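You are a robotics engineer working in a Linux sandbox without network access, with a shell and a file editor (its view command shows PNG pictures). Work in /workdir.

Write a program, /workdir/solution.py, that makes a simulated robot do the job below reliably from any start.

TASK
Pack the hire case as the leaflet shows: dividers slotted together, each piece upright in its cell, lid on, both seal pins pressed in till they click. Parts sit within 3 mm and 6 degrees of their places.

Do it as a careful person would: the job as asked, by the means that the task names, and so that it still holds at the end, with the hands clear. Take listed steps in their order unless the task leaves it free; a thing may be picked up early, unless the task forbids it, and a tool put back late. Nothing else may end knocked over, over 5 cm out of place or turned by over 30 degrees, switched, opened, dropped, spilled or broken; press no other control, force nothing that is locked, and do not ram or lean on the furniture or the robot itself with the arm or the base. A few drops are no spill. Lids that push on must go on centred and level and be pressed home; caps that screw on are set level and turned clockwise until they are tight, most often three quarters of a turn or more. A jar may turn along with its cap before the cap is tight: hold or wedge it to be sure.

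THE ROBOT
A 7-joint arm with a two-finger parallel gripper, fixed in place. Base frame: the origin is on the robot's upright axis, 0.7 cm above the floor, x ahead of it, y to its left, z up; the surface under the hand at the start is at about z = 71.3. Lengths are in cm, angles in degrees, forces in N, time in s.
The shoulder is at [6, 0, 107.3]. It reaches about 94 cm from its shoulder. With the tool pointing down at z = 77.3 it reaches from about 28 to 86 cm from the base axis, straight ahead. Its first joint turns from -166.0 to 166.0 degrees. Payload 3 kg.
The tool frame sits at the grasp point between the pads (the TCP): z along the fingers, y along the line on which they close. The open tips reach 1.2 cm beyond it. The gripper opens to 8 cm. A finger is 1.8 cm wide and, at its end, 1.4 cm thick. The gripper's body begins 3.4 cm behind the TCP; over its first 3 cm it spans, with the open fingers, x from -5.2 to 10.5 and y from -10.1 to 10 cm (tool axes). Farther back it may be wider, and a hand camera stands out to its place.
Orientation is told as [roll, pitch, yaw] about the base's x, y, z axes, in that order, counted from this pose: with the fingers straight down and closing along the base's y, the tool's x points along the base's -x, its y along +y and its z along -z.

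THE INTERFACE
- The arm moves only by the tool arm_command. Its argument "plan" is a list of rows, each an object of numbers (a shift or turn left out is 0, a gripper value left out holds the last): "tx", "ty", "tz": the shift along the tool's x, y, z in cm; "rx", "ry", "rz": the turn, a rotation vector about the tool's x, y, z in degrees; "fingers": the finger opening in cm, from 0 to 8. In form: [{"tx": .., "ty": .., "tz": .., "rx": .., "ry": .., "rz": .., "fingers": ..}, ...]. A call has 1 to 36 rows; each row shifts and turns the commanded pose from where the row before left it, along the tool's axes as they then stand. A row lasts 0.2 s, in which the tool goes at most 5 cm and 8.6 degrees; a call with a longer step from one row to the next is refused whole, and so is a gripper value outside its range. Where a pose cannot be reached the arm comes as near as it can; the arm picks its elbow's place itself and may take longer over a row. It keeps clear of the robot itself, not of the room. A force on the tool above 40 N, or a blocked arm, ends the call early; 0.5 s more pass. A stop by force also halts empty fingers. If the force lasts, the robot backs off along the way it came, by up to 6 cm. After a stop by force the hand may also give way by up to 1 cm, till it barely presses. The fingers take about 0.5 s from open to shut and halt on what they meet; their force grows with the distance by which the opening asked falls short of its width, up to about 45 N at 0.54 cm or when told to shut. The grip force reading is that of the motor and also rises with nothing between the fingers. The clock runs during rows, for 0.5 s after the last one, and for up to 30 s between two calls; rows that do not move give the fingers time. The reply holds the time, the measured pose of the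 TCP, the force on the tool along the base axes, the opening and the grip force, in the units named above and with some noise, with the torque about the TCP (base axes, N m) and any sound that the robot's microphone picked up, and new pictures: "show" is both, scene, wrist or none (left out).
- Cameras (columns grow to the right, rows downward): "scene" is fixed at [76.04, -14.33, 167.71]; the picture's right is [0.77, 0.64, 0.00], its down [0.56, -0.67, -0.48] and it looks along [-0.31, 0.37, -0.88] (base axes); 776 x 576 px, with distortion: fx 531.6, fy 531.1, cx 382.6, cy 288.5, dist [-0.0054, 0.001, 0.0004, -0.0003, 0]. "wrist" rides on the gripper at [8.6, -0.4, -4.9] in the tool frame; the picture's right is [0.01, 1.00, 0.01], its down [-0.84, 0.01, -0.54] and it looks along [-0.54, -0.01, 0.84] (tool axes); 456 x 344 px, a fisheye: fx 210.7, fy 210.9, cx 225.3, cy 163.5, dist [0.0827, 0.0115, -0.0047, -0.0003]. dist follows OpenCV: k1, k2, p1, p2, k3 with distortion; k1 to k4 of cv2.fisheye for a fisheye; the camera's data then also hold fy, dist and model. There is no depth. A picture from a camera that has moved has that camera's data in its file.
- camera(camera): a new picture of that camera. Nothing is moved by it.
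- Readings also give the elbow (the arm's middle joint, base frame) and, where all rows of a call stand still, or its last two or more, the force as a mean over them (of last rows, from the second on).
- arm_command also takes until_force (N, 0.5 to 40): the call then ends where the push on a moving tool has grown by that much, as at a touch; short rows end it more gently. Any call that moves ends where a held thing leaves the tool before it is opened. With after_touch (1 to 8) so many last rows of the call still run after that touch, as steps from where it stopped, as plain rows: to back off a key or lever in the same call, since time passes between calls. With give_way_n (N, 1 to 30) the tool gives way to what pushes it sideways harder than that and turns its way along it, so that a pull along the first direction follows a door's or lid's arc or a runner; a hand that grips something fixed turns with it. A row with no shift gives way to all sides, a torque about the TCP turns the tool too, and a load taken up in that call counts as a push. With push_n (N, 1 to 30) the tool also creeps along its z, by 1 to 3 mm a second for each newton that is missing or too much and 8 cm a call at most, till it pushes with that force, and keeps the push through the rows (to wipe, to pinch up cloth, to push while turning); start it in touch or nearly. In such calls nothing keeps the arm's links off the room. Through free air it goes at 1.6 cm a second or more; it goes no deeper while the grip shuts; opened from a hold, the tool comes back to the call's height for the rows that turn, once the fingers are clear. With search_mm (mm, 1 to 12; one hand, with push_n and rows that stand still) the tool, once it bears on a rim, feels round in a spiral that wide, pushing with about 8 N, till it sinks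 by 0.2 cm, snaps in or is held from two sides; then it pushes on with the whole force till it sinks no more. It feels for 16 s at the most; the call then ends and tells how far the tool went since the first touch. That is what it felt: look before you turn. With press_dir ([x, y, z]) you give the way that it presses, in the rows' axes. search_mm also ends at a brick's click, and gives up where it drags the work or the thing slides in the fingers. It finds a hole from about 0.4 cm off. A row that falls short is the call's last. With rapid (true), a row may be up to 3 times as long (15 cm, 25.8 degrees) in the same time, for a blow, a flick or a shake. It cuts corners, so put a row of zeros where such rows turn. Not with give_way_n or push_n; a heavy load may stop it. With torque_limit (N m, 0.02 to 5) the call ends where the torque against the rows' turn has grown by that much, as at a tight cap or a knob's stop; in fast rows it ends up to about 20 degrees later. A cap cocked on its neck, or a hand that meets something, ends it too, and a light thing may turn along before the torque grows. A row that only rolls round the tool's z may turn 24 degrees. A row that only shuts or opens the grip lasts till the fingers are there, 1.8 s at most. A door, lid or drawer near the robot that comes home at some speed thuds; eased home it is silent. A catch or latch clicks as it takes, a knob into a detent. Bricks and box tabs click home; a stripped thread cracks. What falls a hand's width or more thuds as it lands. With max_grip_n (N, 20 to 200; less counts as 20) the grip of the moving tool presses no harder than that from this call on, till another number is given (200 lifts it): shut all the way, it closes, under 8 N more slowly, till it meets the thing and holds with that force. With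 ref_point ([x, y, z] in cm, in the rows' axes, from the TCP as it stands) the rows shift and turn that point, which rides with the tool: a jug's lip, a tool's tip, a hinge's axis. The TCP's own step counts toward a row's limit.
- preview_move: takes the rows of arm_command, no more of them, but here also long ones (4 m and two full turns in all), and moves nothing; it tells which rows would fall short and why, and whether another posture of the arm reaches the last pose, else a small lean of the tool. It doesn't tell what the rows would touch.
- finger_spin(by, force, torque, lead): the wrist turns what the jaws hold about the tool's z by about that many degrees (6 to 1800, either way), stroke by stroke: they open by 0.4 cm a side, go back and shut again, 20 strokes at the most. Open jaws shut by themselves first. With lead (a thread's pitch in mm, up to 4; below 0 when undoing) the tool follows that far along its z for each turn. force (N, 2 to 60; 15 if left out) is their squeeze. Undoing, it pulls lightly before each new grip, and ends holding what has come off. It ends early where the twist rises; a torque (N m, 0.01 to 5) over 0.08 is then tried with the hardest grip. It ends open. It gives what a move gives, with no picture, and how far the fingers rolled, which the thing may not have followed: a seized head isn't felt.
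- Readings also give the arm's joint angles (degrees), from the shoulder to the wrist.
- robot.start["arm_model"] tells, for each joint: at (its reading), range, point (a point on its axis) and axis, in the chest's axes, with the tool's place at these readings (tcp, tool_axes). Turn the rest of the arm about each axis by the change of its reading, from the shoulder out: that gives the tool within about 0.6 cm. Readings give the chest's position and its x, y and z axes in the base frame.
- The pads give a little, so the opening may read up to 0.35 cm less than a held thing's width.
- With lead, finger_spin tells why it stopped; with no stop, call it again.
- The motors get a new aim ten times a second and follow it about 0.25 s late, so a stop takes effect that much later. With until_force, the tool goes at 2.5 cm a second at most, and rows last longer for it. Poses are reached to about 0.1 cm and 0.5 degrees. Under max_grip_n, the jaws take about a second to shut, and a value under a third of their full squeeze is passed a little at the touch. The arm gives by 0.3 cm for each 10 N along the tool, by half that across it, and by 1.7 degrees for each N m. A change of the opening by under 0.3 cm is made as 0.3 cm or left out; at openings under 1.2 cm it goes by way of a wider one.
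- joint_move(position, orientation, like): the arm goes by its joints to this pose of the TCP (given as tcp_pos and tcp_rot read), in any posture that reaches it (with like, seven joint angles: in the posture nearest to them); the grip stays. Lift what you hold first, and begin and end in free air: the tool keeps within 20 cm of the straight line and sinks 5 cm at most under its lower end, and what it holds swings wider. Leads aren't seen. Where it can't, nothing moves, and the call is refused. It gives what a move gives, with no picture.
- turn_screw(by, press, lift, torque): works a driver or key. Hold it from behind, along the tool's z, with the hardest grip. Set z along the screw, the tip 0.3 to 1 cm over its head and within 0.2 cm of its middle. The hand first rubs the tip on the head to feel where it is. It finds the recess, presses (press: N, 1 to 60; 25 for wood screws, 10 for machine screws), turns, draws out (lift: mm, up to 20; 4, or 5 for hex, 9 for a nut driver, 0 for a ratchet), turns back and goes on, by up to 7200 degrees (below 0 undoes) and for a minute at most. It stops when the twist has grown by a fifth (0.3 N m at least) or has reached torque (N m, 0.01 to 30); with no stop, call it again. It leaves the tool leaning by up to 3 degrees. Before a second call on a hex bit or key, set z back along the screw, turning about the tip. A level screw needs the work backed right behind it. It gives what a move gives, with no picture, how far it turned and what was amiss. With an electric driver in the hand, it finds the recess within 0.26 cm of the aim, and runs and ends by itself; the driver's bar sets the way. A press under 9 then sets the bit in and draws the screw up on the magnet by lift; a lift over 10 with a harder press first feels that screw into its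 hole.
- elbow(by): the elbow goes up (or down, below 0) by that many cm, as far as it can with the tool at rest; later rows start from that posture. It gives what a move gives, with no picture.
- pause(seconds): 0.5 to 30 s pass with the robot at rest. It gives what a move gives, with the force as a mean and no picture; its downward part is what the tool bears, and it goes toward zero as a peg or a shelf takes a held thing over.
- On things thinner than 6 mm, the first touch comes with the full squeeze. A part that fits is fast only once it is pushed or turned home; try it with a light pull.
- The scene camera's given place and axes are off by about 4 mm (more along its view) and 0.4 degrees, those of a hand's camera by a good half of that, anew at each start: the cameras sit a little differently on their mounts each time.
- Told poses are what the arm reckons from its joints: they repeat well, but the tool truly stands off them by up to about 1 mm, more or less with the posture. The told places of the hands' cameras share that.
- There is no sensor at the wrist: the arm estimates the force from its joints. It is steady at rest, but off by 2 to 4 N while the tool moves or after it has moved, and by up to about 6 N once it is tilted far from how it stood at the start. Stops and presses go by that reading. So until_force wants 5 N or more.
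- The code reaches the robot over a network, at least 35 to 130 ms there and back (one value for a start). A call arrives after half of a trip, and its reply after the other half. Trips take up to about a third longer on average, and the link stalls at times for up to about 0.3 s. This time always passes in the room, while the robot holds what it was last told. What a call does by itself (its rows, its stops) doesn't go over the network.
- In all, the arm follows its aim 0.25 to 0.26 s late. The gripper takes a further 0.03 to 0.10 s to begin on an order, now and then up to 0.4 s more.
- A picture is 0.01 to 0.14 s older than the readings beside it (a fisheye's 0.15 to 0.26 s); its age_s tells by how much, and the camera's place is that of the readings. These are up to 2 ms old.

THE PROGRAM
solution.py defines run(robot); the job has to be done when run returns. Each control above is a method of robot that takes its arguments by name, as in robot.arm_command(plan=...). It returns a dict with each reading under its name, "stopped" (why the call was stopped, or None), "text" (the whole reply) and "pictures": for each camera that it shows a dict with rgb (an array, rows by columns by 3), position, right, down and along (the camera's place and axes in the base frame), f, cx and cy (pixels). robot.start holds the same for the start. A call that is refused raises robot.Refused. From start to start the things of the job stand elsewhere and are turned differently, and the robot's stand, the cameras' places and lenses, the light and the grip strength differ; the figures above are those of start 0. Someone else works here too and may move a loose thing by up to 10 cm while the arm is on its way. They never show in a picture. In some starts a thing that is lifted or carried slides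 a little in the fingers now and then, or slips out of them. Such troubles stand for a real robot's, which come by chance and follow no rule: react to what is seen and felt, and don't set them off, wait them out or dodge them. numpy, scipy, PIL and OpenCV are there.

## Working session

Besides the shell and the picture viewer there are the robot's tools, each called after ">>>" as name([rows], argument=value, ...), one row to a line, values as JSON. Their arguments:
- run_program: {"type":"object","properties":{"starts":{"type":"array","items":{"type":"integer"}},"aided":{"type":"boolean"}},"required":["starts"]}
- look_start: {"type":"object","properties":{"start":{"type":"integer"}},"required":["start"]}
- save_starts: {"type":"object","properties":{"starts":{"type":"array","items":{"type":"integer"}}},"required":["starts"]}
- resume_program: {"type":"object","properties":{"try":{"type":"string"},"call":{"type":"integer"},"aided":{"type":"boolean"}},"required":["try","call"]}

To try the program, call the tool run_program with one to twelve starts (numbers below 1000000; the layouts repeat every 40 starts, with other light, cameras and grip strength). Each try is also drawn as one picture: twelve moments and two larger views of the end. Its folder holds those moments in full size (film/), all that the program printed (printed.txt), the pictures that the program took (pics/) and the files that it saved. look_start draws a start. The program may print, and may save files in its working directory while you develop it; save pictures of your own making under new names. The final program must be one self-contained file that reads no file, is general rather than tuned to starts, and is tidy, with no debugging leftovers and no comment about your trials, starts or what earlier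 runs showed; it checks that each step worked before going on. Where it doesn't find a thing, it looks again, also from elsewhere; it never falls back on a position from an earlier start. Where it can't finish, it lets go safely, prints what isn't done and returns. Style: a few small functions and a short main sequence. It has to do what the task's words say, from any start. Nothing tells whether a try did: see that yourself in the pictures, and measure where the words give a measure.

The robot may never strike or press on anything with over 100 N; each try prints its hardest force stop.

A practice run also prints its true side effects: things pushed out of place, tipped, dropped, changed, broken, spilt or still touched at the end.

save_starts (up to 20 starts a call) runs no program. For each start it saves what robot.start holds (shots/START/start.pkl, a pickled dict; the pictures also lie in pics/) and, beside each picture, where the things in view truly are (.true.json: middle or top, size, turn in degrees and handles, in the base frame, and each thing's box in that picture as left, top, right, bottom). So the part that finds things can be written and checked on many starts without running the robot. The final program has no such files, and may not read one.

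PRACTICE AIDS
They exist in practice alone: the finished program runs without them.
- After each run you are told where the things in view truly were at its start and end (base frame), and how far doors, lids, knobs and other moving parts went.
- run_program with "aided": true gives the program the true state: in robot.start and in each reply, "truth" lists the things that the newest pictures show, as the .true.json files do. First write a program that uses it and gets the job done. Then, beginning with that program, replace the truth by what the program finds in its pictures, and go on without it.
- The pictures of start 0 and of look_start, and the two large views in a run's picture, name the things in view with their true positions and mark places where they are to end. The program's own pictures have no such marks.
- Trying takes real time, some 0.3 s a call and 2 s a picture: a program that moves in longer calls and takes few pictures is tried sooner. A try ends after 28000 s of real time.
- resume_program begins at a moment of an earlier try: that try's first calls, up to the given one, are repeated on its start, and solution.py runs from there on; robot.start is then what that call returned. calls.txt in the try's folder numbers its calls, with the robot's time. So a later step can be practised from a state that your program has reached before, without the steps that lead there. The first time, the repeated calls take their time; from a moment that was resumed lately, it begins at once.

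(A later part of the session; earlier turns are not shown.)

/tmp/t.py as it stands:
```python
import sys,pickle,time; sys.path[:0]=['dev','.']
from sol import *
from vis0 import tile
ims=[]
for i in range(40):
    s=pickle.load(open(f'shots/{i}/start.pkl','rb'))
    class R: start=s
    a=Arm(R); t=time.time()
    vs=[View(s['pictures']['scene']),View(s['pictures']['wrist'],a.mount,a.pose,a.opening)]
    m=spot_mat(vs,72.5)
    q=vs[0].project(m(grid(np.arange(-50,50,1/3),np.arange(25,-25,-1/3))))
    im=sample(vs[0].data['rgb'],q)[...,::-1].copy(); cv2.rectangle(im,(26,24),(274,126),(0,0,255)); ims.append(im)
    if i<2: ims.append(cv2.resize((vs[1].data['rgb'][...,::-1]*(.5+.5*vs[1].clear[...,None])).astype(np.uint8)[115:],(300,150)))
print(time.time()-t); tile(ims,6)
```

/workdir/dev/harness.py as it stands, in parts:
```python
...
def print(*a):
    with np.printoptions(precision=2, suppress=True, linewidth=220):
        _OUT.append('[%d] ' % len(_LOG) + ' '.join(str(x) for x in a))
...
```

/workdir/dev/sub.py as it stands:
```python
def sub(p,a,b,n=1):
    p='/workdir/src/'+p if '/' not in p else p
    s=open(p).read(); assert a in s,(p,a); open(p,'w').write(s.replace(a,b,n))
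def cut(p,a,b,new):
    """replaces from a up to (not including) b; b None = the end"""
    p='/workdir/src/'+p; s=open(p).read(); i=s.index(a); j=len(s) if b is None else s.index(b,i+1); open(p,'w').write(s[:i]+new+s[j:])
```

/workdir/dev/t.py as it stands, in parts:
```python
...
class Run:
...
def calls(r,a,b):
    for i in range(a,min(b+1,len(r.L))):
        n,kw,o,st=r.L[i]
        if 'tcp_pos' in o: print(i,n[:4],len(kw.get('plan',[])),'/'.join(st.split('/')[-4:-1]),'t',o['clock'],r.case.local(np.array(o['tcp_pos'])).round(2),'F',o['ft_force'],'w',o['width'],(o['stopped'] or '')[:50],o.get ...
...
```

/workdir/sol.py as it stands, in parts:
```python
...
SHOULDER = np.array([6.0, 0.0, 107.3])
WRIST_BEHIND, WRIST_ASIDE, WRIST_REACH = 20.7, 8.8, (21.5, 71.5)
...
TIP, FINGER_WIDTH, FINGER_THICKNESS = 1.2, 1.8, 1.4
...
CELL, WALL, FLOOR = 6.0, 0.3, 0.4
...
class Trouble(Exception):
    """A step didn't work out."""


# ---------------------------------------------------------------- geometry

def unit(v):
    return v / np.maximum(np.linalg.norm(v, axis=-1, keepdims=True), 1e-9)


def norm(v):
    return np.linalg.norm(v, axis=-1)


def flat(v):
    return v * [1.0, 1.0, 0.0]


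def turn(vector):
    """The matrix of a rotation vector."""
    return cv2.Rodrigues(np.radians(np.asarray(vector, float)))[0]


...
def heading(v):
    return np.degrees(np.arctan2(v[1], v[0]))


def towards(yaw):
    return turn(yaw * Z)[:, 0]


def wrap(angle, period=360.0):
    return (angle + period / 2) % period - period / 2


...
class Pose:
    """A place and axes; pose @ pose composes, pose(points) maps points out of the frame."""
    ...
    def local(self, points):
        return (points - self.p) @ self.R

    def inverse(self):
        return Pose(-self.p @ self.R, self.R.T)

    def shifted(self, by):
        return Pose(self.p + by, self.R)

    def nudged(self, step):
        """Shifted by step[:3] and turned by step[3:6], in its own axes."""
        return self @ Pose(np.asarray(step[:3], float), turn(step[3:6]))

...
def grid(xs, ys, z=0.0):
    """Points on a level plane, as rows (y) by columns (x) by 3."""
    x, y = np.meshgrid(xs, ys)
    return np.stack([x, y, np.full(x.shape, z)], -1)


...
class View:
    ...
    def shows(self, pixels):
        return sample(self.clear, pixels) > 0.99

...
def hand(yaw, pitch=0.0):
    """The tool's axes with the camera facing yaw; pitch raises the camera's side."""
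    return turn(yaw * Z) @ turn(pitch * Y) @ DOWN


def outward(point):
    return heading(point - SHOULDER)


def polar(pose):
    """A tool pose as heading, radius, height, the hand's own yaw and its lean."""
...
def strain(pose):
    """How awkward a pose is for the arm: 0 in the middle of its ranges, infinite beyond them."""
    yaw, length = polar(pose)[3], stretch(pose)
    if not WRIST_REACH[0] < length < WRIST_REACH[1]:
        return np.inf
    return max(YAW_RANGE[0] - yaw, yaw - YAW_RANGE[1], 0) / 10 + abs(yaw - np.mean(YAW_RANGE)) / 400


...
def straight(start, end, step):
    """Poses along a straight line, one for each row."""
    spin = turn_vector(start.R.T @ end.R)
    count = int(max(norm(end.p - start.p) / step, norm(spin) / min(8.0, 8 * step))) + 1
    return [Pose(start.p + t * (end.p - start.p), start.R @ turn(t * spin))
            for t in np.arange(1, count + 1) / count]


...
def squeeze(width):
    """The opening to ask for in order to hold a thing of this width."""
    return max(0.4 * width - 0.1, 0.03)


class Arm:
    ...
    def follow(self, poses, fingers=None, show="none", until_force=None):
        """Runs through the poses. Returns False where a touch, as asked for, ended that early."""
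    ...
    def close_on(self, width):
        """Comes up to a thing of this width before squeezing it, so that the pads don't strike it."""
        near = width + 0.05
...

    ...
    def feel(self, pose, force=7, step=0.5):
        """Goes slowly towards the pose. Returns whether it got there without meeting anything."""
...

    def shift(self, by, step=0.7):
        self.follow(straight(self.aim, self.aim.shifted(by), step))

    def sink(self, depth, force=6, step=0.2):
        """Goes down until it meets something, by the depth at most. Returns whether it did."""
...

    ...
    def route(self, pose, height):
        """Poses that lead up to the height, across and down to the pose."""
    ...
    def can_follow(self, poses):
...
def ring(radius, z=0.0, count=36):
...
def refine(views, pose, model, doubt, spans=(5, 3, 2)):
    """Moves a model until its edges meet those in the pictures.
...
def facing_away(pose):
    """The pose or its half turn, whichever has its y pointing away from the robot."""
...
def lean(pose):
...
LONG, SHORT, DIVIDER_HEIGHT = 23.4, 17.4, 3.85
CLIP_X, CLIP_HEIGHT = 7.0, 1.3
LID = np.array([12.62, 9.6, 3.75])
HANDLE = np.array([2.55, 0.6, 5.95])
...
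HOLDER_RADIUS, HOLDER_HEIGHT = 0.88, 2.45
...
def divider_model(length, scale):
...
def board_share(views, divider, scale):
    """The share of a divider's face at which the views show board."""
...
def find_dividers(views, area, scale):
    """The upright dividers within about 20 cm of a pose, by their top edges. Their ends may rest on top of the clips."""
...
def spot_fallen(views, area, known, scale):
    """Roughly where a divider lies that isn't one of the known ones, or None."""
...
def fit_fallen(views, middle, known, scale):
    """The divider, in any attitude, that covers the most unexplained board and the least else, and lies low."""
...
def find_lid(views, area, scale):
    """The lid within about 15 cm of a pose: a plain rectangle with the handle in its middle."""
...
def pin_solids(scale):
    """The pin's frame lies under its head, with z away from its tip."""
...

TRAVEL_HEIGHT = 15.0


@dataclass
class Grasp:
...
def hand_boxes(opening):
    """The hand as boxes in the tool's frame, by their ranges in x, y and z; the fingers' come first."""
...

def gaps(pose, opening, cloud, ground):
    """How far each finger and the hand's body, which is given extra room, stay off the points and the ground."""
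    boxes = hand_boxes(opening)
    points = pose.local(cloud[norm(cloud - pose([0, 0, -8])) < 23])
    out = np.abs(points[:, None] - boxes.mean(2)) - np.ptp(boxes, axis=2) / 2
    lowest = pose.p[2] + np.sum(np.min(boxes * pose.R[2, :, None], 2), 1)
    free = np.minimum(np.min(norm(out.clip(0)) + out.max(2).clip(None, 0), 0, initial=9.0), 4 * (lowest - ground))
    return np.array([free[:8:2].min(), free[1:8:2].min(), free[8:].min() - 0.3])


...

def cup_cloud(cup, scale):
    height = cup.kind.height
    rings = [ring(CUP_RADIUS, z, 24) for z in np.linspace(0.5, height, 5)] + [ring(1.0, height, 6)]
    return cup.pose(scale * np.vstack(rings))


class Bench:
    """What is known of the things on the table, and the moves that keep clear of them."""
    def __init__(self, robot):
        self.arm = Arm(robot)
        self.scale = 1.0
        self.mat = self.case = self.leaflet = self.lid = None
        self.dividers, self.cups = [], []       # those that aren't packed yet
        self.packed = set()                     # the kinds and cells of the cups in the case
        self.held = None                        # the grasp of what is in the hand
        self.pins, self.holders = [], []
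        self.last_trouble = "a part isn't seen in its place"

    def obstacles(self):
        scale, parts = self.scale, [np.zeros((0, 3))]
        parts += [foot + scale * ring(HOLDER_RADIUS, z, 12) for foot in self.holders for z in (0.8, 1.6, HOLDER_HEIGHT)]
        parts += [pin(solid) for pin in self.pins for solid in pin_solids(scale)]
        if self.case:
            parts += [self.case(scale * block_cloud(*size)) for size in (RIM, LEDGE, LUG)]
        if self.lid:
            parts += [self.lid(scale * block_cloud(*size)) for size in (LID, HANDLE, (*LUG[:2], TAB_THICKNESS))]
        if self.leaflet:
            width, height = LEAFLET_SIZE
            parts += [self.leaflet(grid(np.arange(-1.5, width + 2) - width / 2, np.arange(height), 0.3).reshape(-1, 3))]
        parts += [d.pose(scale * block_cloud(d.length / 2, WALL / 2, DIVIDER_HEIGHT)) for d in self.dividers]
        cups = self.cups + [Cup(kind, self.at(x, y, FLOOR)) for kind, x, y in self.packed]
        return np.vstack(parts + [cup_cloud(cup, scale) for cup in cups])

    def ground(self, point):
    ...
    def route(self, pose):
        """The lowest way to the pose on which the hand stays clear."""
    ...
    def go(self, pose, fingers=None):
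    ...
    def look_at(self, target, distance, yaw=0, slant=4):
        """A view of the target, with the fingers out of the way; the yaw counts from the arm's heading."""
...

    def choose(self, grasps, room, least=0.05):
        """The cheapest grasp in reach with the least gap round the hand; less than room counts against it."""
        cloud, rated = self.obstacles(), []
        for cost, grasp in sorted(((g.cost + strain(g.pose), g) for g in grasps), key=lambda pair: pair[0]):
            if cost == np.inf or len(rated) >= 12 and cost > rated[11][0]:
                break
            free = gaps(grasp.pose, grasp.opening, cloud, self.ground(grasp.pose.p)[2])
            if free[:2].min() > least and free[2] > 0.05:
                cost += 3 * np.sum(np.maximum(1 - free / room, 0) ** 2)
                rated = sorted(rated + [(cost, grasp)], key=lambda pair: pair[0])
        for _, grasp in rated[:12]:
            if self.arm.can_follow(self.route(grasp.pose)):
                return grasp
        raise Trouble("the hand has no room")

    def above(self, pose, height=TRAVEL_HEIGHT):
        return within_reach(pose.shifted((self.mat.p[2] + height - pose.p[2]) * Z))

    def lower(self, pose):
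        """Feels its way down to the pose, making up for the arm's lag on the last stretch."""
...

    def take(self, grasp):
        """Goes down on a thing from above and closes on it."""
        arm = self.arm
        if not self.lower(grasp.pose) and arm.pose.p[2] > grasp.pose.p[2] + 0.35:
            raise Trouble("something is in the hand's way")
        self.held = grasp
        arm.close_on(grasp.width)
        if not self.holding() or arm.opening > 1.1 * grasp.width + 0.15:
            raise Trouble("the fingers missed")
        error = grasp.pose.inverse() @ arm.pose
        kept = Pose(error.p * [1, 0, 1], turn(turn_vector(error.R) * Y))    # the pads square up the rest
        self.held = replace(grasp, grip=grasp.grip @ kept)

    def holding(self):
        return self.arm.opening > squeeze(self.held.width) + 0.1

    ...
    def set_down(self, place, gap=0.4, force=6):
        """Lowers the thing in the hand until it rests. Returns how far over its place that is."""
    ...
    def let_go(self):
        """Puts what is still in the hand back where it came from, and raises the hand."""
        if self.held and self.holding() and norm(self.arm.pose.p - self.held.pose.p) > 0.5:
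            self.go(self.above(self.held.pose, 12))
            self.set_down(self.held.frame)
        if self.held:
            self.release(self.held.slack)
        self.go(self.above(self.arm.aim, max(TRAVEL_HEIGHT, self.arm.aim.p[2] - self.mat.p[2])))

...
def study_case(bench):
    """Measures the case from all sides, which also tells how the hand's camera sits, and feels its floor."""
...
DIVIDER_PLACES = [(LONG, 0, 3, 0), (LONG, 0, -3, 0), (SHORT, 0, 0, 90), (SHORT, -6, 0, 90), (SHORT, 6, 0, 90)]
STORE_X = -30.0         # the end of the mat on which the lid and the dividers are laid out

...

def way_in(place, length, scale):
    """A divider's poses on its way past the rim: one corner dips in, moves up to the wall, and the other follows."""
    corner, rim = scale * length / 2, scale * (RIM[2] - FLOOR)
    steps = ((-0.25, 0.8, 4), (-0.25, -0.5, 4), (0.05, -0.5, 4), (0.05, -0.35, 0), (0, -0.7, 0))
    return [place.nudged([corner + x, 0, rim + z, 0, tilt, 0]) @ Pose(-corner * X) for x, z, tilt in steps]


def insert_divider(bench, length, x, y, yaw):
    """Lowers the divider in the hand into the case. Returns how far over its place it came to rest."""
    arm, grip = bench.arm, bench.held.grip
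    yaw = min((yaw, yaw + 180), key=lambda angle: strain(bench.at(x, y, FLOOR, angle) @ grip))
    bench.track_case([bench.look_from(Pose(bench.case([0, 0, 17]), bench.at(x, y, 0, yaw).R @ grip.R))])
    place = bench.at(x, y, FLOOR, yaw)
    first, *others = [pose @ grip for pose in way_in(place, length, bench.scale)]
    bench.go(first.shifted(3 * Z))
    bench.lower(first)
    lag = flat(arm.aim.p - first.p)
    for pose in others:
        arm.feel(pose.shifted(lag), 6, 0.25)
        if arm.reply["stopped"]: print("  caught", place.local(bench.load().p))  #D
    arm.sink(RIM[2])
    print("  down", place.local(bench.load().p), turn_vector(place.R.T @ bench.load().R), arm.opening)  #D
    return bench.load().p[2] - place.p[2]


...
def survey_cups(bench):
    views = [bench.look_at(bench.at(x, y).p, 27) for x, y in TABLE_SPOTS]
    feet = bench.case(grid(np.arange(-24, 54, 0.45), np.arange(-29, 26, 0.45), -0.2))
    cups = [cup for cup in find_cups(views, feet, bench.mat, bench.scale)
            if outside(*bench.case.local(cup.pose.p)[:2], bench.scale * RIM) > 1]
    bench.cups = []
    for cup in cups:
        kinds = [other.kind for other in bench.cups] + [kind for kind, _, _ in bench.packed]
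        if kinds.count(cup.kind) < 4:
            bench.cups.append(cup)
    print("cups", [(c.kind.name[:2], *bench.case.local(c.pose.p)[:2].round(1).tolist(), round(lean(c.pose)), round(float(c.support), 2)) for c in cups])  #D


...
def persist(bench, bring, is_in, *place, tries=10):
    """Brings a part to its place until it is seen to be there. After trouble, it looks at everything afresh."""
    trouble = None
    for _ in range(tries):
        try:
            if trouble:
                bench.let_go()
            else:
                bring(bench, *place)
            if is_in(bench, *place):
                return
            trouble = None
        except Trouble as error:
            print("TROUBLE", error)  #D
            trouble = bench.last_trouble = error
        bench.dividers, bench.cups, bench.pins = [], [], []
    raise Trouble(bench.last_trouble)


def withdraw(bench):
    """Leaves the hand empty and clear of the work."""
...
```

View /tmp/a.png

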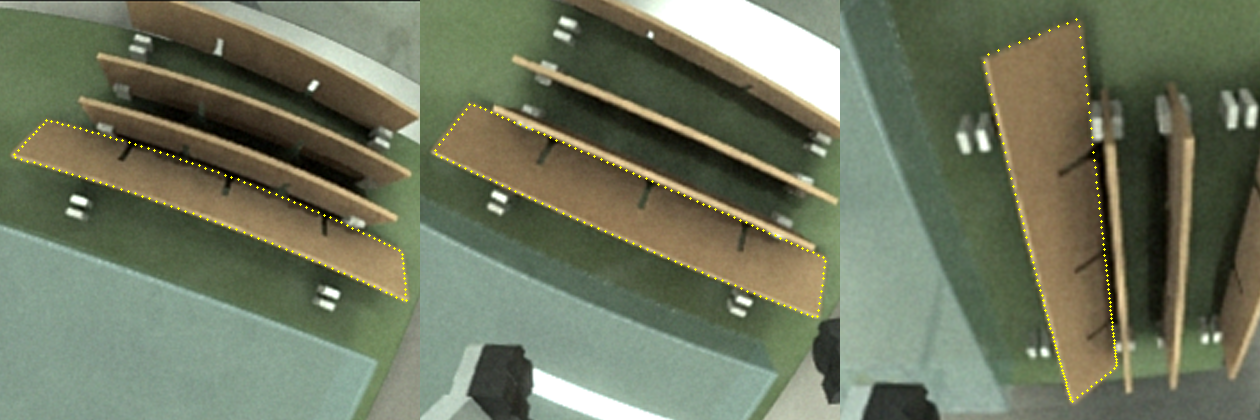

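```bash
cd /workdir && cat > /tmp/e.py <<'E'
exec(open('/workdir/dev/sub.py').read())
# ---------------- bench
sub('e_bench.py','TRAVEL_HEIGHT = 15.0\n','''TRAVEL_HEIGHT = 15.0
STORE = np.array([-27.6, -9.9, 0.0])      # the middle of the dividers' clips, in the mat's frame
''')
cut('e_bench.py','def gaps','def cup_cloud','''def wrist_gap(pose, cloud, ground):
    """How far the wrist and the forearm's end beside it stay off the points and the ground."""
    along = pose.R[:, 2]
    axle = unit(np.cross(towards(outward(pose.p)) - 0.3 * Z, along))
    wrist = pose.p - WRIST_BEHIND * along - WRIST_ASIDE * np.cross(along, axle)
    return min(norm(cloud - centre).min(initial=centre[2] - ground) - 6 for centre in (wrist, wrist + 11 * axle))


def gaps(pose, opening, cloud, ground):
    """How far each finger and the hand's body, which is given extra room, stay off the points and the ground."""
    boxes = hand_boxes(opening)
    points = pose.local(cloud[norm(cloud - pose([0, 0, -8])) < 23])
    out = np.abs(points[:, None] - boxes.mean(2)) - np.ptp(boxes, axis=2) / 2
    lowest = pose.p[2] + np.sum(np.min(boxes * pose.R[2, :, None], 2), 1)
    free = np.minimum(np.min(norm(out.clip(0)) + out.max(2).clip(None, 0), 0, initial=9.0), 4 * (lowest - ground))
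    return np.array([free[:8:2].min(), free[1:8:2].min(), min(free[8:].min() - 0.3, wrist_gap(pose, cloud, ground))])


def block_cloud(x, y, z):
    """Points on the sides and the top of a block that stands round the origin."""
    xs, ys = (np.linspace(-half, half, int(half / 0.3) + 2) for half in (x, y))
    top = grid(xs, ys, z)
    border = np.vstack([top[0], top[-1], top[:, 0], top[:, -1]])
    return np.vstack([top[::2, ::2].reshape(-1, 3)] + [border - drop * Z for drop in np.arange(0, z, 1.25)])


''')
cut('e_bench.py','        self.pins, self.holders = [], []','        if self.case:','''        self.pins, self.holders = [], []
        self.tried = []                         # the tool poses chosen since the last part was packed
        self.mirages = []                       # where a cup seemed to be, but a close look showed none
        self.last_trouble = "a part isn't seen in its place"

    @property
    def store(self):
        return self.mat @ Pose(self.scale * STORE)

    def obstacles(self):
        scale = self.scale
        parts = [self.store(scale * (block_cloud(0.5, 5.8, CLIP_HEIGHT) + x * X)) for x in (CLIP_X, -CLIP_X)]
        parts += [foot + scale * ring(HOLDER_RADIUS, z, 12) for foot in self.holders for z in (0.8, 1.6, HOLDER_HEIGHT)]
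        parts += [pin(solid) for pin in self.pins for solid in pin_solids(scale)]
''')
cut('e_bench.py','    def choose','    def above','''    def free_spots(self):
        """Level frames on the mat with room round them, turned every way, and how unhandy each is."""
        cloud = self.obstacles()
        for spot in self.mat(self.scale * grid(np.arange(-36, 37, 4), np.arange(-11, 12, 3.6))).reshape(-1, 3):
            room = norm(flat(cloud - spot)).min()
            for yaw in range(0, 360 * (room > 4), 30):
                yield Pose(spot, turn(yaw * Z)), 10 / room + abs(norm(flat(spot - SHOULDER)) - 48) / 15

    def choose(self, grasps, room, least=0.05):
        """The cheapest grasp in reach with the least gap round the hand; less than room counts against it."""
        def effort(grasp):
            pose = grasp.pose
            repeats = sum(norm(pose.p - old.p) + 3 * np.abs(pose.R - old.R).max() < 1 for old in self.tried)
            return grasp.cost + strain(pose) + repeats

        cloud, rated = self.obstacles(), []
        for cost, grasp in sorted(((effort(grasp), grasp) for grasp in grasps), key=lambda pair: pair[0]):
            if cost == np.inf or len(rated) >= 12 and cost > rated[11][0]:
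                break
            free = gaps(grasp.pose, grasp.opening, cloud, self.ground(grasp.pose.p)[2])
            if free[:2].min() > least and free[2] > 0.05:
                cost += 3 * np.sum(np.maximum(1 - free / room, 0) ** 2)
                rated = sorted(rated + [(cost, grasp)], key=lambda pair: pair[0])
        for _, grasp in rated[:12]:
            if self.arm.can_follow(self.route(grasp.pose)):
                self.tried.append(grasp.pose)
                return grasp
        raise NoRoom("the hand has no room")

''')
sub('a_base.py','''    """A step didn't work out."""
''','''    """A step didn't work out."""


class NoRoom(Trouble):
    """The hand can't get to a thing as it is."""
''')
sub('e_bench.py','''squeeze(self.held.width) + 0.1''','''squeeze(self.held.width) + 0.1 and "left the tool" not in self.arm.reply["text"]''')
sub('e_bench.py','"""Puts what is still in the hand back where it came from, and raises the hand."""','"""Puts what is still in the hand down at its grasp\'s frame, and raises the hand."""')
sub('e_bench.py','self.set_down(self.held.frame)','self.set_down(self.held.frame, 1.2)')

# ---------------- dividers
cut('g_dividers.py','STORE_X =','def way_in','''PINCH_FROM_END, SCOOP_FROM_END = 2.25, 0.9


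def across(pose, divider):
    return abs(pose.local(divider.pose.p)[1])


def survey_store(bench):
    """Finds the lid and the loose dividers. One that is hidden by a fallen one is kept while its board shows."""
    scale, store = bench.scale, bench.store

    def look(frame, x, y, distance, yaw=90, slant=4):
        target = frame([x, y, 0])
        return bench.look_at(target, distance, wrap(frame.yaw + yaw - outward(target) - 45) + 45, slant)

    views = [look(store, 0, y, distance) for y, distance in ((18, 28), (3, 23), (-5, 23), (-12, 23))]
    bench.lid = find_lid(views[:2], store @ Pose(18 * Y), scale).pose
    kept = [d for d in bench.dividers if not d.fallen and board_share(views[1:], d, scale) > 0.88]
    fresh = [*find_dividers(views[1:], store, scale), *find_dividers(views[:3], bench.lid @ Pose(scale * LID[2] * Z), scale)]
    spot = spot_fallen(views, store, fresh + kept, scale)
    fresh = [divider for divider in fresh if not spot or across(spot, divider) > 2.5]
    bench.dividers = fresh + [old for old in kept if all(across(old.pose, new) > 0.8 for new in fresh)]
    if spot:
        views += [look(spot, 0, 0, 19)] + [look(spot, -6 * side, 0, 21, 90 - 90 * side, 35) for side in (1, -1)]
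        fallen = fit_fallen(views, spot, bench.dividers, scale)
        print("  fallen", fallen.length, bench.case.local(fallen.pose.p), round(lean(fallen.pose)), round(board_share(views[-3:], fallen, scale), 2))  #D
        bench.dividers += [fallen] * int(board_share(views[-3:], fallen, scale) > 0.8)
    print("store", bench.case.local(bench.lid.p), [(d.length, *bench.case.local(d.pose.p).round(1).tolist()) for d in bench.dividers], len(fresh))  #D


def shove_cost(bench, frame, x, limit):
    """What it takes to push a divider so far that it can be grasped at x; best away from the case."""
    beyond = abs(x) - limit
    return (beyond > 0.01) * (20 + beyond / 2 + 2 * (x * frame.R[:, 0] @ bench.mat.R[:, 0] > 0))


def pinches(bench, divider):
    """Grasps of the top edge: best near the middle, worst where the fingers can't follow it into the case."""
    scale, end = bench.scale, bench.scale * divider.length / 2
    for x in np.r_[0, np.arange(end - PINCH_FROM_END + 4.2, 0.5, -0.3)]:
        inside = min(x, end - PINCH_FROM_END)
        at_slot = abs(wrap(inside - end, scale * CELL) - scale * WALL) < 1.5
        hindered = at_slot and divider.length == SHORT
        height = scale * DIVIDER_HEIGHT + TIP - (1.2 if hindered else 1.8)
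        for side, yaw, slack in product((1, -1), (0, 180), (1.3, 0.7, 0.45)):
            cost = inside / 8 + 2 * hindered + at_slot + 0.3 / slack + shove_cost(bench, divider.pose, side * x, inside)
            yield Grasp(divider.pose, Pose(np.array([side * x, 0, height]), hand(yaw)), WALL, slack, cost, divider)


def scoops(bench, divider):
    """Grasps from above that take in both long edges of a fallen divider, in a level frame on its lower one."""
    height, limit = bench.scale * DIVIDER_HEIGHT, bench.scale * divider.length / 2 - SCOOP_FROM_END
    pose = divider.pose.nudged([0, 0, height, 180, 0, 0]) if lean(divider.pose) > 120 else divider.pose
    pose = pose.nudged([0, 0, 0, 0, 0, 180 * (pose.R[2, 1] > 0)])
    rise, span = height * pose.R[2, 2], -height * pose.R[2, 1]
    frame = pose.nudged([0, 0, 0, heading([rise, span]), 0, 0])
    for x, side, yaw, slack in product(np.arange(limit + 4.2, 0, -0.3), (1, -1), (0, 180), (1.4, 0.7)):
        grip = Pose(np.array([side * x, span / 2, min(rise, 0) + TIP + 0.3]), hand(yaw))
        cost = 8 + min(x, limit) / 5 + 0.5 / slack + shove_cost(bench, frame, side * x, limit)
        yield Grasp(frame, grip, span + WALL * abs(rise) / height, slack, cost, divider)


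def shove_divider(bench, grasp, distance):
    """Pushes a divider along its length towards a grasp, so that its end stands out from its neighbours."""
    arm, divider, side = bench.arm, grasp.thing, np.sign(grasp.grip.p[0])
    bench.dividers.remove(divider)
    last = grasp.grip.p * [0, 1, 1] + side * (distance - bench.scale * divider.length / 2 - FINGER_THICKNESS) * X
    lifts = (0.35,) if not divider.fallen else (0.3,) if grasp.width < 3.3 else (-0.7, -0.4)
    grips = [Pose(last + [0, y, z], hand(yaw)) for y, z, yaw in product(np.arange(-4, 5) / 8 * grasp.width, lifts, (90, 270))]
    end = bench.choose([Grasp(grasp.frame, grip, 0, 0, abs(grip.p[1] - last[1])) for grip in grips], 0.3, -0.3).pose
    way = side * unit(flat(grasp.frame.R[:, 0]))
    start = end.shifted(-(distance + 1.4) * way)
    bench.go(bench.above(start, 10), fingers=0)
    if bench.lower(start):
        arm.feel(end, 10, 0.3)
        print("  shoved", distance, grasp.frame.local(arm.pose.p) - last, arm.reply["ft_force"])  #D
        arm.shift(-0.8 * way, 0.3)
    arm.shift(5 * Z)


def rest_on_lid(bench, roll=0):
    """Gives the divider in the hand a place on the lid: upright or, if held by its edges, to tip off the handle."""
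    width = bench.held.width
    y, z = 5.5, 0.0
    if width > 1:
        y, z = HANDLE[1] + 0.65 * width, HANDLE[2] - LID[2] - 0.65 * np.sqrt(max(DIVIDER_HEIGHT ** 2 - width ** 2, 0))
    place = Pose(bench.scale * np.array([0, -y, LID[2] + max(z, 0)]), turn(roll * X))
    frames = [bench.lid.nudged([0, 0, 0, 0, 0, yaw]) @ place for yaw in (0, 180)]
    bench.held = bench.choose([replace(bench.held, frame=frame, slack=1.4) for frame in frames], 0.1, -1)


def raise_divider(bench, grasp):
    """Takes a fallen divider to the lid. The fingers close towards its lower edge, which rights it if it is steep."""
    arm = bench.arm
    bench.go(bench.above(grasp.pose, 12), fingers=grasp.opening)
    bench.reach(grasp.pose)
    if grasp.width > 2.7 and arm.sink(0.8 * (grasp.width - 2.7)):
        arm.shift(0.15 * Z)
    for opening in np.r_[np.arange(grasp.width, 0.8, -0.6), 0.5]:
        arm.grip(opening)
        print("    scoop", opening, arm.opening, arm.reply["ft_force"])  #D
        if arm.opening > opening + 0.2:
            break
        arm.shift(-0.3 * grasp.frame.R[:, 1] * (opening > 0.8))
    width = arm.opening + 0.3 if arm.opening > 1 else WALL
    arm.close_on(width)
    grip = grasp.frame.inverse() @ arm.pose
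    bench.held = replace(grasp, grip=Pose(grip.p * [1, 0, 1] + width / 2 * Y, grasp.grip.R), width=width)
    bench.dividers.remove(grasp.thing)
    rest_on_lid(bench, -25 * (width < 1 and lean(grasp.thing.pose) > 90))
    arm.shift(3 * Z, 0.5)
    bench.let_go()


def pinch_divider(bench, grasp):
    """Picks up a standing divider after a close look."""
    divider = grasp.thing
    targets = [grasp.frame([0, 0, DIVIDER_HEIGHT]) - aside * facing_away(grasp.frame).R[:, 1] for aside in (7, 2)]
    views = [bench.look_at(target, 19, polar(grasp.pose)[3], 0) for target in targets]
    fit = refine(views, grasp.frame, divider_model(divider.length, bench.scale), (0.15, 0.2, 0, 0, 0, 1), (3, 2))
    print("divider", divider.length, "grasp", grasp.grip.p, grasp.opening, "relook", grasp.frame.local(fit.pose.p), round(fit.support, 2))  #D
    if fit.support < 0.6 or norm(fit.pose.p - grasp.frame.p) > 0.3:
        raise Trouble("the divider has moved")
    grasp.frame = fit.pose
    bench.go(grasp.pose.shifted(5.5 * Z), fingers=grasp.opening)
    bench.take(grasp)
    bench.dividers.remove(divider)
    rest_on_lid(bench)
    bench.arm.shift(3 * Z, 0.5)


def take_divider(bench, length):
    """Gets a divider of this length into the hand, first making room or righting one where that is needed."""
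    for _ in range(8):
        survey_store(bench)
        dividers = [divider for divider in bench.dividers if divider.length == length or divider.fallen]
        if not dividers:
            raise Trouble("no such divider is to be seen")
        grasp = bench.choose([grasp for d in dividers for grasp in (scoops if d.fallen else pinches)(bench, d)], 0.6)
        divider = grasp.thing
        beyond = abs(grasp.grip.p[0]) - bench.scale * divider.length / 2 + (SCOOP_FROM_END if divider.fallen else PINCH_FROM_END)
        if divider.fallen or beyond > 0.01: print("  plan", divider.fallen, grasp.grip.p, round(grasp.width, 2), grasp.slack, round(beyond, 1))  #D
        if beyond > 0.01:
            shove_divider(bench, grasp, min(beyond + 1.2, 4.2))
        elif divider.fallen:
            raise_divider(bench, grasp)
        else:
            return pinch_divider(bench, grasp)
    raise Trouble("no divider can be made to stand ready")


''')
sub('e_bench.py','''    def take(self, grasp):
        """Goes down on a thing from above and closes on it."""
        arm = self.arm
        if not self.lower(grasp.pose) and arm.pose.p[2] > grasp.pose.p[2] + 0.35:
            raise Trouble("something is in the hand's way")
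''','''    def reach(self, pose):
        if not self.lower(pose) and self.arm.pose.p[2] > pose.p[2] + 0.35:
            raise Trouble("something is in the hand's way")

    def take(self, grasp):
        """Goes down on a thing from above and closes on it."""
        arm = self.arm
        self.reach(grasp.pose)
''')
sub('g_dividers.py',"((-0.25, 0.8, 4), (-0.25, -0.5, 4), (0.05, -0.5, 4), (0.05, -0.35, 0), (0, -0.7, 0))","((-0.3, 0.8, 4), (-0.3, -0.5, 4), (0.15, -0.5, 2.5), (0.25, -0.5, 0), (0.05, -0.9, 0))")
sub('g_dividers.py',"    lag = flat(arm.aim.p - first.p)\n","    lag = (arm.aim.p - first.p) @ place.R[:, 1] * place.R[:, 1]\n")
sub('z_main.py','''            if is_in(bench, *place):
                return
''','''            if is_in(bench, *place):
                return bench.tried.clear()
''')
sub('z_main.py',"bench.dividers, bench.cups, bench.pins = [], [], []","bench.cups = []")
E
python3 /tmp/e.py
cat > dev/inj.py <<'E'

# ---- dev: drop injection for dividers
_pinch = pinch_divider; _n = [0]
def pinch_divider(bench, grasp):
    _pinch(bench, grasp); arm = bench.arm
    if _n[0] == 0:
        bench.rng = np.random.default_rng(int(abs(arm.robot.start["tcp_pos"][0]) * 1000) + SEED); bench.k = int(bench.rng.integers(5))
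    rng = bench.rng; _n[0] += 1
    if _n[0] == bench.k + 1:
        h = rng.uniform(2, 8)
        arm.follow(straight(arm.aim, arm.aim.shifted((h - 3) * Z).nudged([0, rng.normal() * .2, 0, rng.normal() * 2, rng.normal() * 2, rng.normal() * 1]), 1))
        arm.grip(3); bench.held = None; print("DROP", bench.k, h)
        raise Trouble("dropped")
SEED = 0
def run(robot):
    bench = Bench(robot); study_case(bench)
    try:
        for i, place in enumerate(DIVIDER_PLACES):
            persist(bench, bring_divider, divider_is_in, *place, tries=4)
            if i >= bench.k: print("RECOVERED"); break
    except Trouble as t: print("Stopped", t)
    withdraw(bench)
E
dev/mk.sh dev/inj.py dev/harness.py; python3 -m pyflakes sol.py 2>&1 | head
```

```text
python3.13: No module named pyflakes
```

>>> run_program(starts=[17,18,9,13])

```text
start 17: the program ran to its end; ended at 398 s after 153 calls; force stops 0; side effects: none; picture: runs/018_start17/film.png
truly, at the start (base frame, cm): long divider middle [27.9, 56.6, 75.4], turned 132.0 degrees; long divider middle [29.9, 59.8, 75.4], turned -49.0 degrees; short divider middle [21.9, 52.8, 75.4], turned 131.0 degrees; short divider middle [23.9, 54.6, 75.4], turned 131.0 degrees; short divider middle [25.9, 56.3, 75.4], turned 131.0 degrees; shot glass middle [84.9, 21.3, 76.5], turned -55.0 degrees; shot glass middle [66.5, 11.5, 76.5], turned 28.0 degrees; shot glass middle [77.0, 41.3, 76.3], turned -70.0 degrees; shot glass middle [77.8, 34.7, 76.5], turned -56.0 degrees; votive glass middle [66.1, 21.9, 76.4], turned 31.0 degrees; votive glass middle [73.7, 19.3, 76.4], turned -27.0 degrees; votive glass middle [49.6, 20.8, 76.4], turned -30.0 degrees; votive glass middle [59.5, 17.9, 76.4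], turned -145.0 degrees; sauce pot middle [68.1, -4.5, 76.0], turned -137.0 degrees; sauce pot middle [71.0, 2.8, 76.3], turned -58.0 degrees; sauce pot middle [76.7, 7.1, 76.3], turned 136.0 degrees
truly, at the end (base frame, cm): long divider middle [70.8, 47.2, 79.0], turned 118.0 degrees; long divider middle [65.5, 44.3, 78.2], turned -62.0 degrees; short divider middle [68.1, 45.8, 78.6], turned 29.0 degrees; short divider middle [38.5, 65.1, 76.0], turned 118.0 degrees; short divider middle [40.7, 66.4, 76.3], turned 118.0 degrees; shot glass middle [90.5, 19.3, 80.2], turned -68.0 degrees; shot glass middle [70.6, 13.8, 77.6], turned 15.0 degrees; shot glass middle [86.5, 33.8, 80.7], turned -68.0 degrees; votive glass middle [72.4, 24.0, 78.3], turned 18.0 degrees; votive glass middle [79.2, 19.7, 78.9], turned -39.0 degrees; votive glass middle [56.2, 26.6, 76.6], turned -43.0 degrees; votive glass middle [65.1, 21.6, 77.3], turned -158.0 degrees; sauce pot middle [67.6, -3.9, 75.7], turned -133.0 degrees; sauce pot middle [73.1, 4.3, 77.1], turned -71.0 degrees; sauce pot middle [79.6, 7.2, 78.0], turned 124.0 degrees; sauce pot middle [64.3, 10.6, 76.5], turned -100.0 degrees
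cpu 18 calls 154 pics 65

start 18: the program ran to its end; ended at 299 s after 130 calls; force stops 0; side effects: none; picture: runs/018_start18/film.png
truly, at the start (base frame, cm): long divider middle [42.3, 25.4, 74.1], turned 91.0 degrees; long divider middle [44.8, 25.5, 74.1], turned 91.0 degrees; short divider middle [34.6, 25.2, 74.1], turned -89.0 degrees; short divider middle [37.2, 25.3, 74.1], turned -95.0 degrees; short divider middle [39.6, 24.4, 74.1], turned 84.0 degrees; shot glass middle [41.9, -35.7, 75.2], turned 18.0 degrees; shot glass middle [57.1, -33.2, 75.2], turned 144.0 degrees; shot glass middle [69.8, -42.6, 74.9], turned 164.0 degrees; shot glass middle [39.9, -8.7, 75.2], turned 125.0 degrees; votive glass middle [57.5, -24.9, 75.1], turned 108.0 degrees; votive glass middle [32.8, -9.3, 74.9], turned 177.0 degrees; votive glass middle [35.1, -46.6, 74.5], turned -160.0 degrees; votive glass middle [69.4, -35.3, 74.8], turned 32.0 degrees; sauce pot middle [33.4, -24.9, 74.8], turned 46.0 degrees; sauce pot middle [45.5, -24.6, 75.0], turned 47.0 degrees; sauce pot middle [37.9, 8.5, 75.0], turned 85.0 degrees
truly, at the end (base frame, cm): long divider middle [57.5, -3.9, 74.5], turned 91.0 degrees; long divider middle [51.6, -4.1, 74.5], turned 91.0 degrees; short divider middle [51.1, 24.0, 77.9], turned -88.0 degrees; short divider middle [37.2, 25.0, 74.8], turned -94.0 degrees; short divider middle [39.6, 24.4, 74.1], turned 84.0 degrees; shot glass middle [41.9, -35.7, 75.2], turned 18.0 degrees; shot glass middle [57.1, -33.2, 75.2], turned 144.0 degrees; shot glass middle [69.8, -42.6, 74.9], turned 164.0 degrees; shot glass middle [39.9, -8.7, 75.2], turned 125.0 degrees; votive glass middle [57.5, -24.9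, 75.1], turned 108.0 degrees; votive glass middle [32.8, -9.3, 74.9], turned 177.0 degrees; votive glass middle [35.1, -46.6, 74.5], turned -160.0 degrees; votive glass middle [69.4, -35.3, 74.8], turned 32.0 degrees; sauce pot middle [33.4, -24.9, 74.8], turned 46.0 degrees; sauce pot middle [45.5, -24.6, 75.0], turned 47.0 degrees; sauce pot middle [37.9, 8.5, 75.0], turned 85.0 degrees
cpu 14 calls 131 pics 51

start 9: the program ran to its end; ended at 167 s after 64 calls; force stops 0; side effects: hc pin1 on the floor; picture: runs/018_start9/film.png
truly, at the start (base frame, cm): long divider middle [25.9, 57.0, 73.7], turned 139.0 degrees; long divider middle [27.5, 59.0, 73.7], turned 139.0 degrees; short divider middle [19.2, 51.5, 73.7], turned -29.0 degrees; short divider middle [22.5, 53.2, 73.7], turned 139.0 degrees; short divider middle [23.3, 56.7, 73.7], turned 136.0 degrees; shot glass middle [67.1, 14.6, 74.8], turned -169.0 degrees; shot glass middle [80.5, 24.1, 74.8], turned 109.0 degrees; shot glass middle [61.0, 10.8, 74.5], turned 131.0 degrees; shot glass middle [66.7, 55.4, 74.5], turned 122.0 degrees; votive glass middle [71.7, 9.2, 74.7], turned 46.0 degrees; votive glass middle [73.9, 37.7, 74.7], turned 61.0 degrees; votive glass middle [54.7, 16.4, 74.4], turned 41.0 degrees; votive glass middle [71.4, 24.3, 74.7], turned 158.0 degrees; sauce pot middle [53.6, 27.9, 74.6], turned 167.0 degrees; sauce pot middle [45.2, 35.9, 74.6], turned -49.0 degrees; sauce pot middle [85.5, 15.4, 74.0], turned -51.0 degrees
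truly, at the end (base frame, cm): long divider middle [57.9, 48.2, 74.1], turned 139.0 degrees; long divider middle [28.2, 59.8, 74.6], turned 138.0 degrees; short divider middle [19.2, 51.5, 73.7], turned -29.0 degrees; short divider middle [22.5, 53.2, 73.7], turned 139.0 degrees; short divider middle [23.3, 56.7, 73.7], turned 136.0 degrees; shot glass middle [67.1, 14.6, 74.8], turned -169.0 degrees; shot glass middle [80.5, 24.1, 74.8], turned 109.0 degrees; shot glass middle [61.0, 10.8, 74.5], turned 131.0 degrees; shot glass middle [66.7, 55.4, 74.5], turned 122.0 degrees; votive glass middle [71.7, 9.2, 74.7], turned 46.0 degrees; votive glass middle [73.9, 37.7, 74.7], turned 61.0 degrees; votive glass middle [54.7, 16.4, 74.4], turned 41.0 degrees; votive glass middle [71.4, 24.3, 74.7], turned 158.0 degrees; sauce pot middle [53.6, 27.9, 74.6], turned 167.0 degrees; sauce pot middle [45.2, 35.9, 74.6], turned -49.0 degrees; sauce pot middle [85.5, 15.4, 74.0], turned -51.0 degrees
cpu 11 calls 65 pics 32

start 13: the program ran to its end; ended at 171 s after 68 calls; force stops 0; side effects: none; picture: runs/018_start13/film.png
truly, at the start (base frame, cm): long divider middle [12.5, 67.1, 73.5], turned 140.0 degrees; long divider middle [14.1, 69.1, 73.5], turned 140.0 degrees; short divider middle [7.5, 61.3, 73.5], turned 140.0 degrees; short divider middle [9.2, 63.2, 73.5], turned 140.0 degrees; short divider middle [10.8, 65.2, 73.5], turned 140.0 degrees; shot glass middle [60.4, 21.7, 74.6], turned -47.0 degrees; shot glass middle [32.5, 35.8, 74.3], turned 94.0 degrees; shot glass middle [45.9, 72.7, 74.3], turned -108.0 degrees; shot glass middle [54.4, 30.2, 74.6], turned 50.0 degrees; votive glass middle [68.1, 21.2, 73.9],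 turned -135.0 degrees; votive glass middle [76.2, 46.8, 74.2], turned 5.0 degrees; votive glass middle [66.2, 40.4, 74.5], turned 158.0 degrees; votive glass middle [58.4, 62.0, 74.2], turned 41.0 degrees; sauce pot middle [41.6, 32.0, 74.4], turned -6.0 degrees; sauce pot middle [62.1, 14.5, 73.8], turned 134.0 degrees; sauce pot middle [65.3, 56.2, 74.1], turned 90.0 degrees
truly, at the end (base frame, cm): long divider middle [11.4, 65.9, 74.5], turned 140.0 degrees; long divider middle [44.4, 59.0, 73.9], turned 140.0 degrees; short divider middle [7.5, 61.3, 73.5], turned 140.0 degrees; short divider middle [9.2, 63.2, 73.5], turned 140.0 degrees; short divider middle [10.8, 65.1, 73.5], turned 140.0 degrees; shot glass middle [60.4, 21.7, 74.6], turned -47.0 degrees; shot glass middle [32.5, 35.8, 74.3], turned 94.0 degrees; shot glass middle [45.9, 72.7, 74.3], turned -108.0 degrees; shot glass middle [54.4, 30.2, 74.6], turned 50.0 degrees; votive glass middle [68.1, 21.2, 73.9], turned -135.0 degrees; votive glass middle [76.2, 46.8, 74.2], turned 5.0 degrees; votive glass middle [66.2, 40.4, 74.5], turned 158.0 degrees; votive glass middle [58.4, 62.0, 74.2], turned 41.0 degrees; sauce pot middle [41.6, 32.0, 74.4], turned -6.0 degrees; sauce pot middle [62.1, 14.5, 73.8], turned 134.0 degrees; sauce pot middle [65.3, 56.2, 74.1], turned 90.0 degrees
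cpu 11 calls 69 pics 35
```

```bash
cd /workdir && for k in 17 18 9 13; do echo "== $k"; sed -n '/DROP/,$p' runs/018_start$k/out.txt | cut -c1-200 | head -60; done
```

```text
== 17
[109] DROP 3 3.50129273353003
[109] TROUBLE dropped
[112]   seen [-0.27 -0.    0.55] [ 0.   -0.93  0.  ] 0.07
[116]   stray score 0.39
[119]   fallen 17.4 [-30.94 -17.54   0.86] 39 0.98
[119] store [-29.25   2.68  -0.24] [(17.4, -31.1, -14.6, 0.0), (17.4, -30.9, -17.5, 0.9)] 0
[120]   plan True [-0.18  1.24  1.5 ] 2.71 1.4 -7.8
[125]     scoop 2.713563681292833 2.86 [3.3, 1.0, -0.2]
[127]     scoop 2.113563681292833 2.75 [7.7, 5.5, -1.1]
[134]   down [ 0.02 -0.02 -1.25] [ 0.83 -0.14 -1.97] 3.02
[141]    line 17.4 [ 1.7  14.32  0.62] 5 0.9 0.76
[141]    line 17.4 [-22.09   2.99  -0.  ] 1 0.47 0.34
[141]    line 17.4 [-24.33   7.    -0.  ] 1 0.73 0.62
[141]   stray score 0.49
[144]   fallen 17.4 [-29.42   0.72   1.28] 14 0.97
[144] store [-20.54  22.39   0.22] [(17.4, -29.4, 0.7, 1.3)] 0
[145]   plan True [0.18 0.46 1.5 ] 1.21 1.4 -7.8
[147] TROUBLE something is in the hand's way
[150]   track [-0.18  0.01  0.  ] -2.4 0.03
[152]   track again [ 5.91 10.22  0.  ] -12.44 0.3
[152] TROUBLE the case isn't to be seen
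[152] Stopped the case isn't to be seen
cpu 18 calls 154 pics 65
== 18
[126] DROP 3 5.963535636732793
[126] TROUBLE dropped
[129]   seen [ 0.22 -0.    2.08] [  0.   -10.97  -0.  ] 0.11
[129] Stopped dropped
cpu 14 calls 131 pics 51
== 9
[31] DROP 0 6.96706009862266
[31] TROUBLE dropped
[34]   seen [ 0.06 -0.21  0.77] [-0.    0.61 -0.  ] 0.16
[38]    line 17.4 [ 1.36 14.63  1.3 ] 0 0.65 0.75
[38]    line 17.4 [ 0.57 16.06 -0.  ] 0 0.5 0.7
[38]   stray score 0.75
[41]   fallen 23.4 [-30.16  -9.19   1.  ] 40 0.99
[41] store [-28.25   2.59  -0.15] [(23.4, -30.0, -11.6, 0.0), (17.4, -31.7, -13.5, 0.0), (17.4, -30.0, -16.7, 0.0), (17.4, -31.3, -20.1, 0.0), (23.4, -30.2, -9.2, 1.0)] 4
[44] divider 23.4 grasp [8.68 0.   3.19] 1.6 relook [0.   0.01 0.  ] 0.97
[59]   down [-0.02  0.02  0.01] [0.1 0.  0.1] 0.28
[63]   seen [-0.04 -0.02 -0.08] [-0.    0.04  0.12] 0.93
[63] RECOVERED
cpu 11 calls 65 pics 32
== 13
[57] DROP 1 7.410838933492528
[57] TROUBLE dropped
[60]   seen [0.07 0.17 0.8 ] [0.   1.01 0.07] 0.15
[64]    line 17.4 [ 0.1  -5.16  0.  ] 0 0.68 0.99
[64]    line 17.4 [-0.5  -0.23  0.61] 5 0.29 0.94
[64]   stray score 0.23
[64] store [-29.43   3.3   -0.17] [(17.4, -29.7, -16.5, 0.0), (17.4, -29.7, -19.1, 0.0), (17.4, -29.8, -14.0, 0.0)] 2
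[64] TROUBLE no such divider is to be seen
[67]   seen [0.23 0.11 0.91] [-0.    3.66  0.21] 0.14
[67] Stopped no such divider is to be seen
cpu 11 calls 69 pics 35
```

```bash
cd /workdir && cat > /tmp/q.py <<'E'
exec(open('/workdir/dev/t.py').read())
r=Run('018_start17'); calls(r,121,141)
for i in range(130,141): print(i,r.L[i][2].get('joint angles'),r.L[i][2].get('chest position'),r.L[i][2].get('chest axes'))
E
python3 /tmp/q.py
```

```text
121 arm_ 16 lower/feel/follow t 299.4 [-31.1  -16.35   4.33] F [0.3, -0.3, 0.7] w 4.16   
122 arm_ 7 lower/feel/follow t 301.4 [-31.07 -16.29   2.31] F [0.7, -0.7, 0.3] w 4.16   
123 arm_ 1 sink/feel/follow t 302.2 [-31.05 -16.31   2.28] F [0.8, -0.8, 0.5] w 4.16   
124 arm_ 3 take_divider/raise_divider/grip t 303.7 [-31.03 -16.15   2.33] F [3.3, 1.0, -0.2] w 2.86   
125 arm_ 1 raise_divider/shift/follow t 304.5 [-31.03 -16.18   2.34] F [7.3, 6.3, -3.2] w 2.89   
126 arm_ 3 take_divider/raise_divider/grip t 310.5 [-30.99 -16.21   2.37] F [7.7, 5.5, -1.1] w 2.75   
127 arm_ 8 raise_divider/close_on/grip t 322.7 [-31.02 -16.23   2.45] F [0.6, -0.9, 0.5] w 2.73   
129 arm_ 7 raise_divider/shift/follow t 325.0 [-30.75 -16.74   4.34] F [4.1, -1.0, -22.4] w 2.73   
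130 arm_ 11 let_go/go/follow t 327.8 [-29.6    1.41  11.53] F [-4.2, 3.6, -9.8] w 3.0   
131 arm_ 6 lower/feel/follow t 329.6 [-29.8    1.44   8.58] F [-6.7, 5.7, -9.4] w 3.0   
132 arm_ 7 lower/feel/follow t 331.7 [-29.52   1.49   6.6 ] F [-6.5, 5.6, -9.5] w 3.0   
133 arm_ 14 sink/feel/follow t 335.1 [-29.3    1.49   4.63] F [-3.2, 2.9, -9.8] w 3.02   
134 arm_ 4 let_go/release/grip t 337.4 [-29.29   1.46   4.68] F [-0.4, 0.0, 0.3] w 4.48   
135 arm_ 5 release/shift/follow t 339.0 [-29.06   1.63   8.01] F [-0.1, -0.5, -2.0] w 4.48   
136 arm_ 3 let_go/go/follow t 340.2 [-29.04   1.63  14.93] F [-0.3, 0.2, -1.7] w 4.48   
137 arm_ 21 look_at/look_from/follow t 345.3 [-30.19   5.1   21.52] F [0.9, -0.4, -1.2] w 7.99   P
138 arm_ 11 look_at/look_from/follow t 348.1 [-31.21  -7.51  15.04] F [0.5, 0.3, -2.2] w 7.99   P
139 arm_ 6 look_at/look_from/follow t 349.9 [-31.26 -15.57  14.92] F [0.4, 0.6, -1.4] w 7.99   P
140 arm_ 6 look_at/look_from/follow t 351.8 [-31.22 -22.57  15.02] F [0.7, 1.3, -1.4] w 7.99   P
141 arm_ 32 look_at/look_from/follow t 360.1 [-31.14  -3.73  13.98] F [0.8, -0.1, -0.4] w 7.99   P
130 [56.6, 49.1, 9.1, 77.7, -8.3, 54.5, -61.2] [0.0, 0.04, 107.31] [[1.0, 0.0, -0.0001], [0.0, 1.0, -0.0003], [0.0001, 0.0003, 1.0]]
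131 [56.8, 51.8, 8.9, 77.6, -8.9, 51.4, -61.0] [-0.01, 0.05, 107.31] [[1.0, 0.0, 0.0], [0.0, 1.0, -0.0004], [0.0, 0.0004, 1.0]]
132 [56.9, 53.6, 8.5, 77.7, -9.4, 49.2, -60.6] [-0.01, 0.04, 107.31] [[1.0, 0.0, 0.0], [0.0, 1.0, -0.0003], [0.0, 0.0003, 1.0]]
133 [57.0, 55.5, 8.2, 77.3, -9.9, 47.3, -60.3] [-0.01, 0.04, 107.31] [[1.0, 0.0, 0.0], [0.0, 1.0, -0.0003], [0.0, 0.0003, 1.0]]
134 [57.0, 55.4, 8.1, 77.5, -10.0, 47.2, -60.2] [-0.01, 0.01, 107.31] [[1.0, 0.0, 0.0], [0.0, 1.0, 0.0], [0.0, 0.0, 1.0]]
135 [55.9, 52.3, 9.4, 77.7, -9.8, 50.8, -62.6] [-0.01, 0.01, 107.31] [[1.0, 0.0, 0.0], [0.0, 1.0, 0.0], [0.0, 0.0, 1.0]]
136 [55.1, 45.9, 10.6, 78.4, -9.3, 56.6, -62.9] [-0.01, 0.01, 107.31] [[1.0, 0.0, 0.0], [0.0, 1.0, 0.0], [0.0, 0.0, 1.0]]
137 [64.1, 54.6, -5.1, 51.7, 9.3, 77.6, 48.4] [-0.01, 0.01, 107.31] [[1.0, 0.0, 0.0], [0.0, 1.0, 0.0], [0.0, 0.0, 1.0]]
138 [64.7, 45.8, 0.2, 75.1, 9.5, 81.3, 21.0] [-0.01, 0.01, 107.31] [[1.0, 0.0, 0.0], [0.0, 1.0, 0.0], [0.0, 0.0, 1.0]]
139 [66.7, 32.5, 1.6, 98.5, 10.5, 70.9, 22.2] [-0.01, 0.01, 107.31] [[1.0, 0.0, 0.0], [0.0, 1.0, 0.0], [0.0, 0.0, 1.0]]
140 [68.2, 23.1, 3.3, 114.0, 11.8, 64.3, 23.8] [-0.01, 0.01, 107.31] [[1.0, 0.0, 0.0], [0.0, 1.0, 0.0], [0.0, 0.0, 1.0]]
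```

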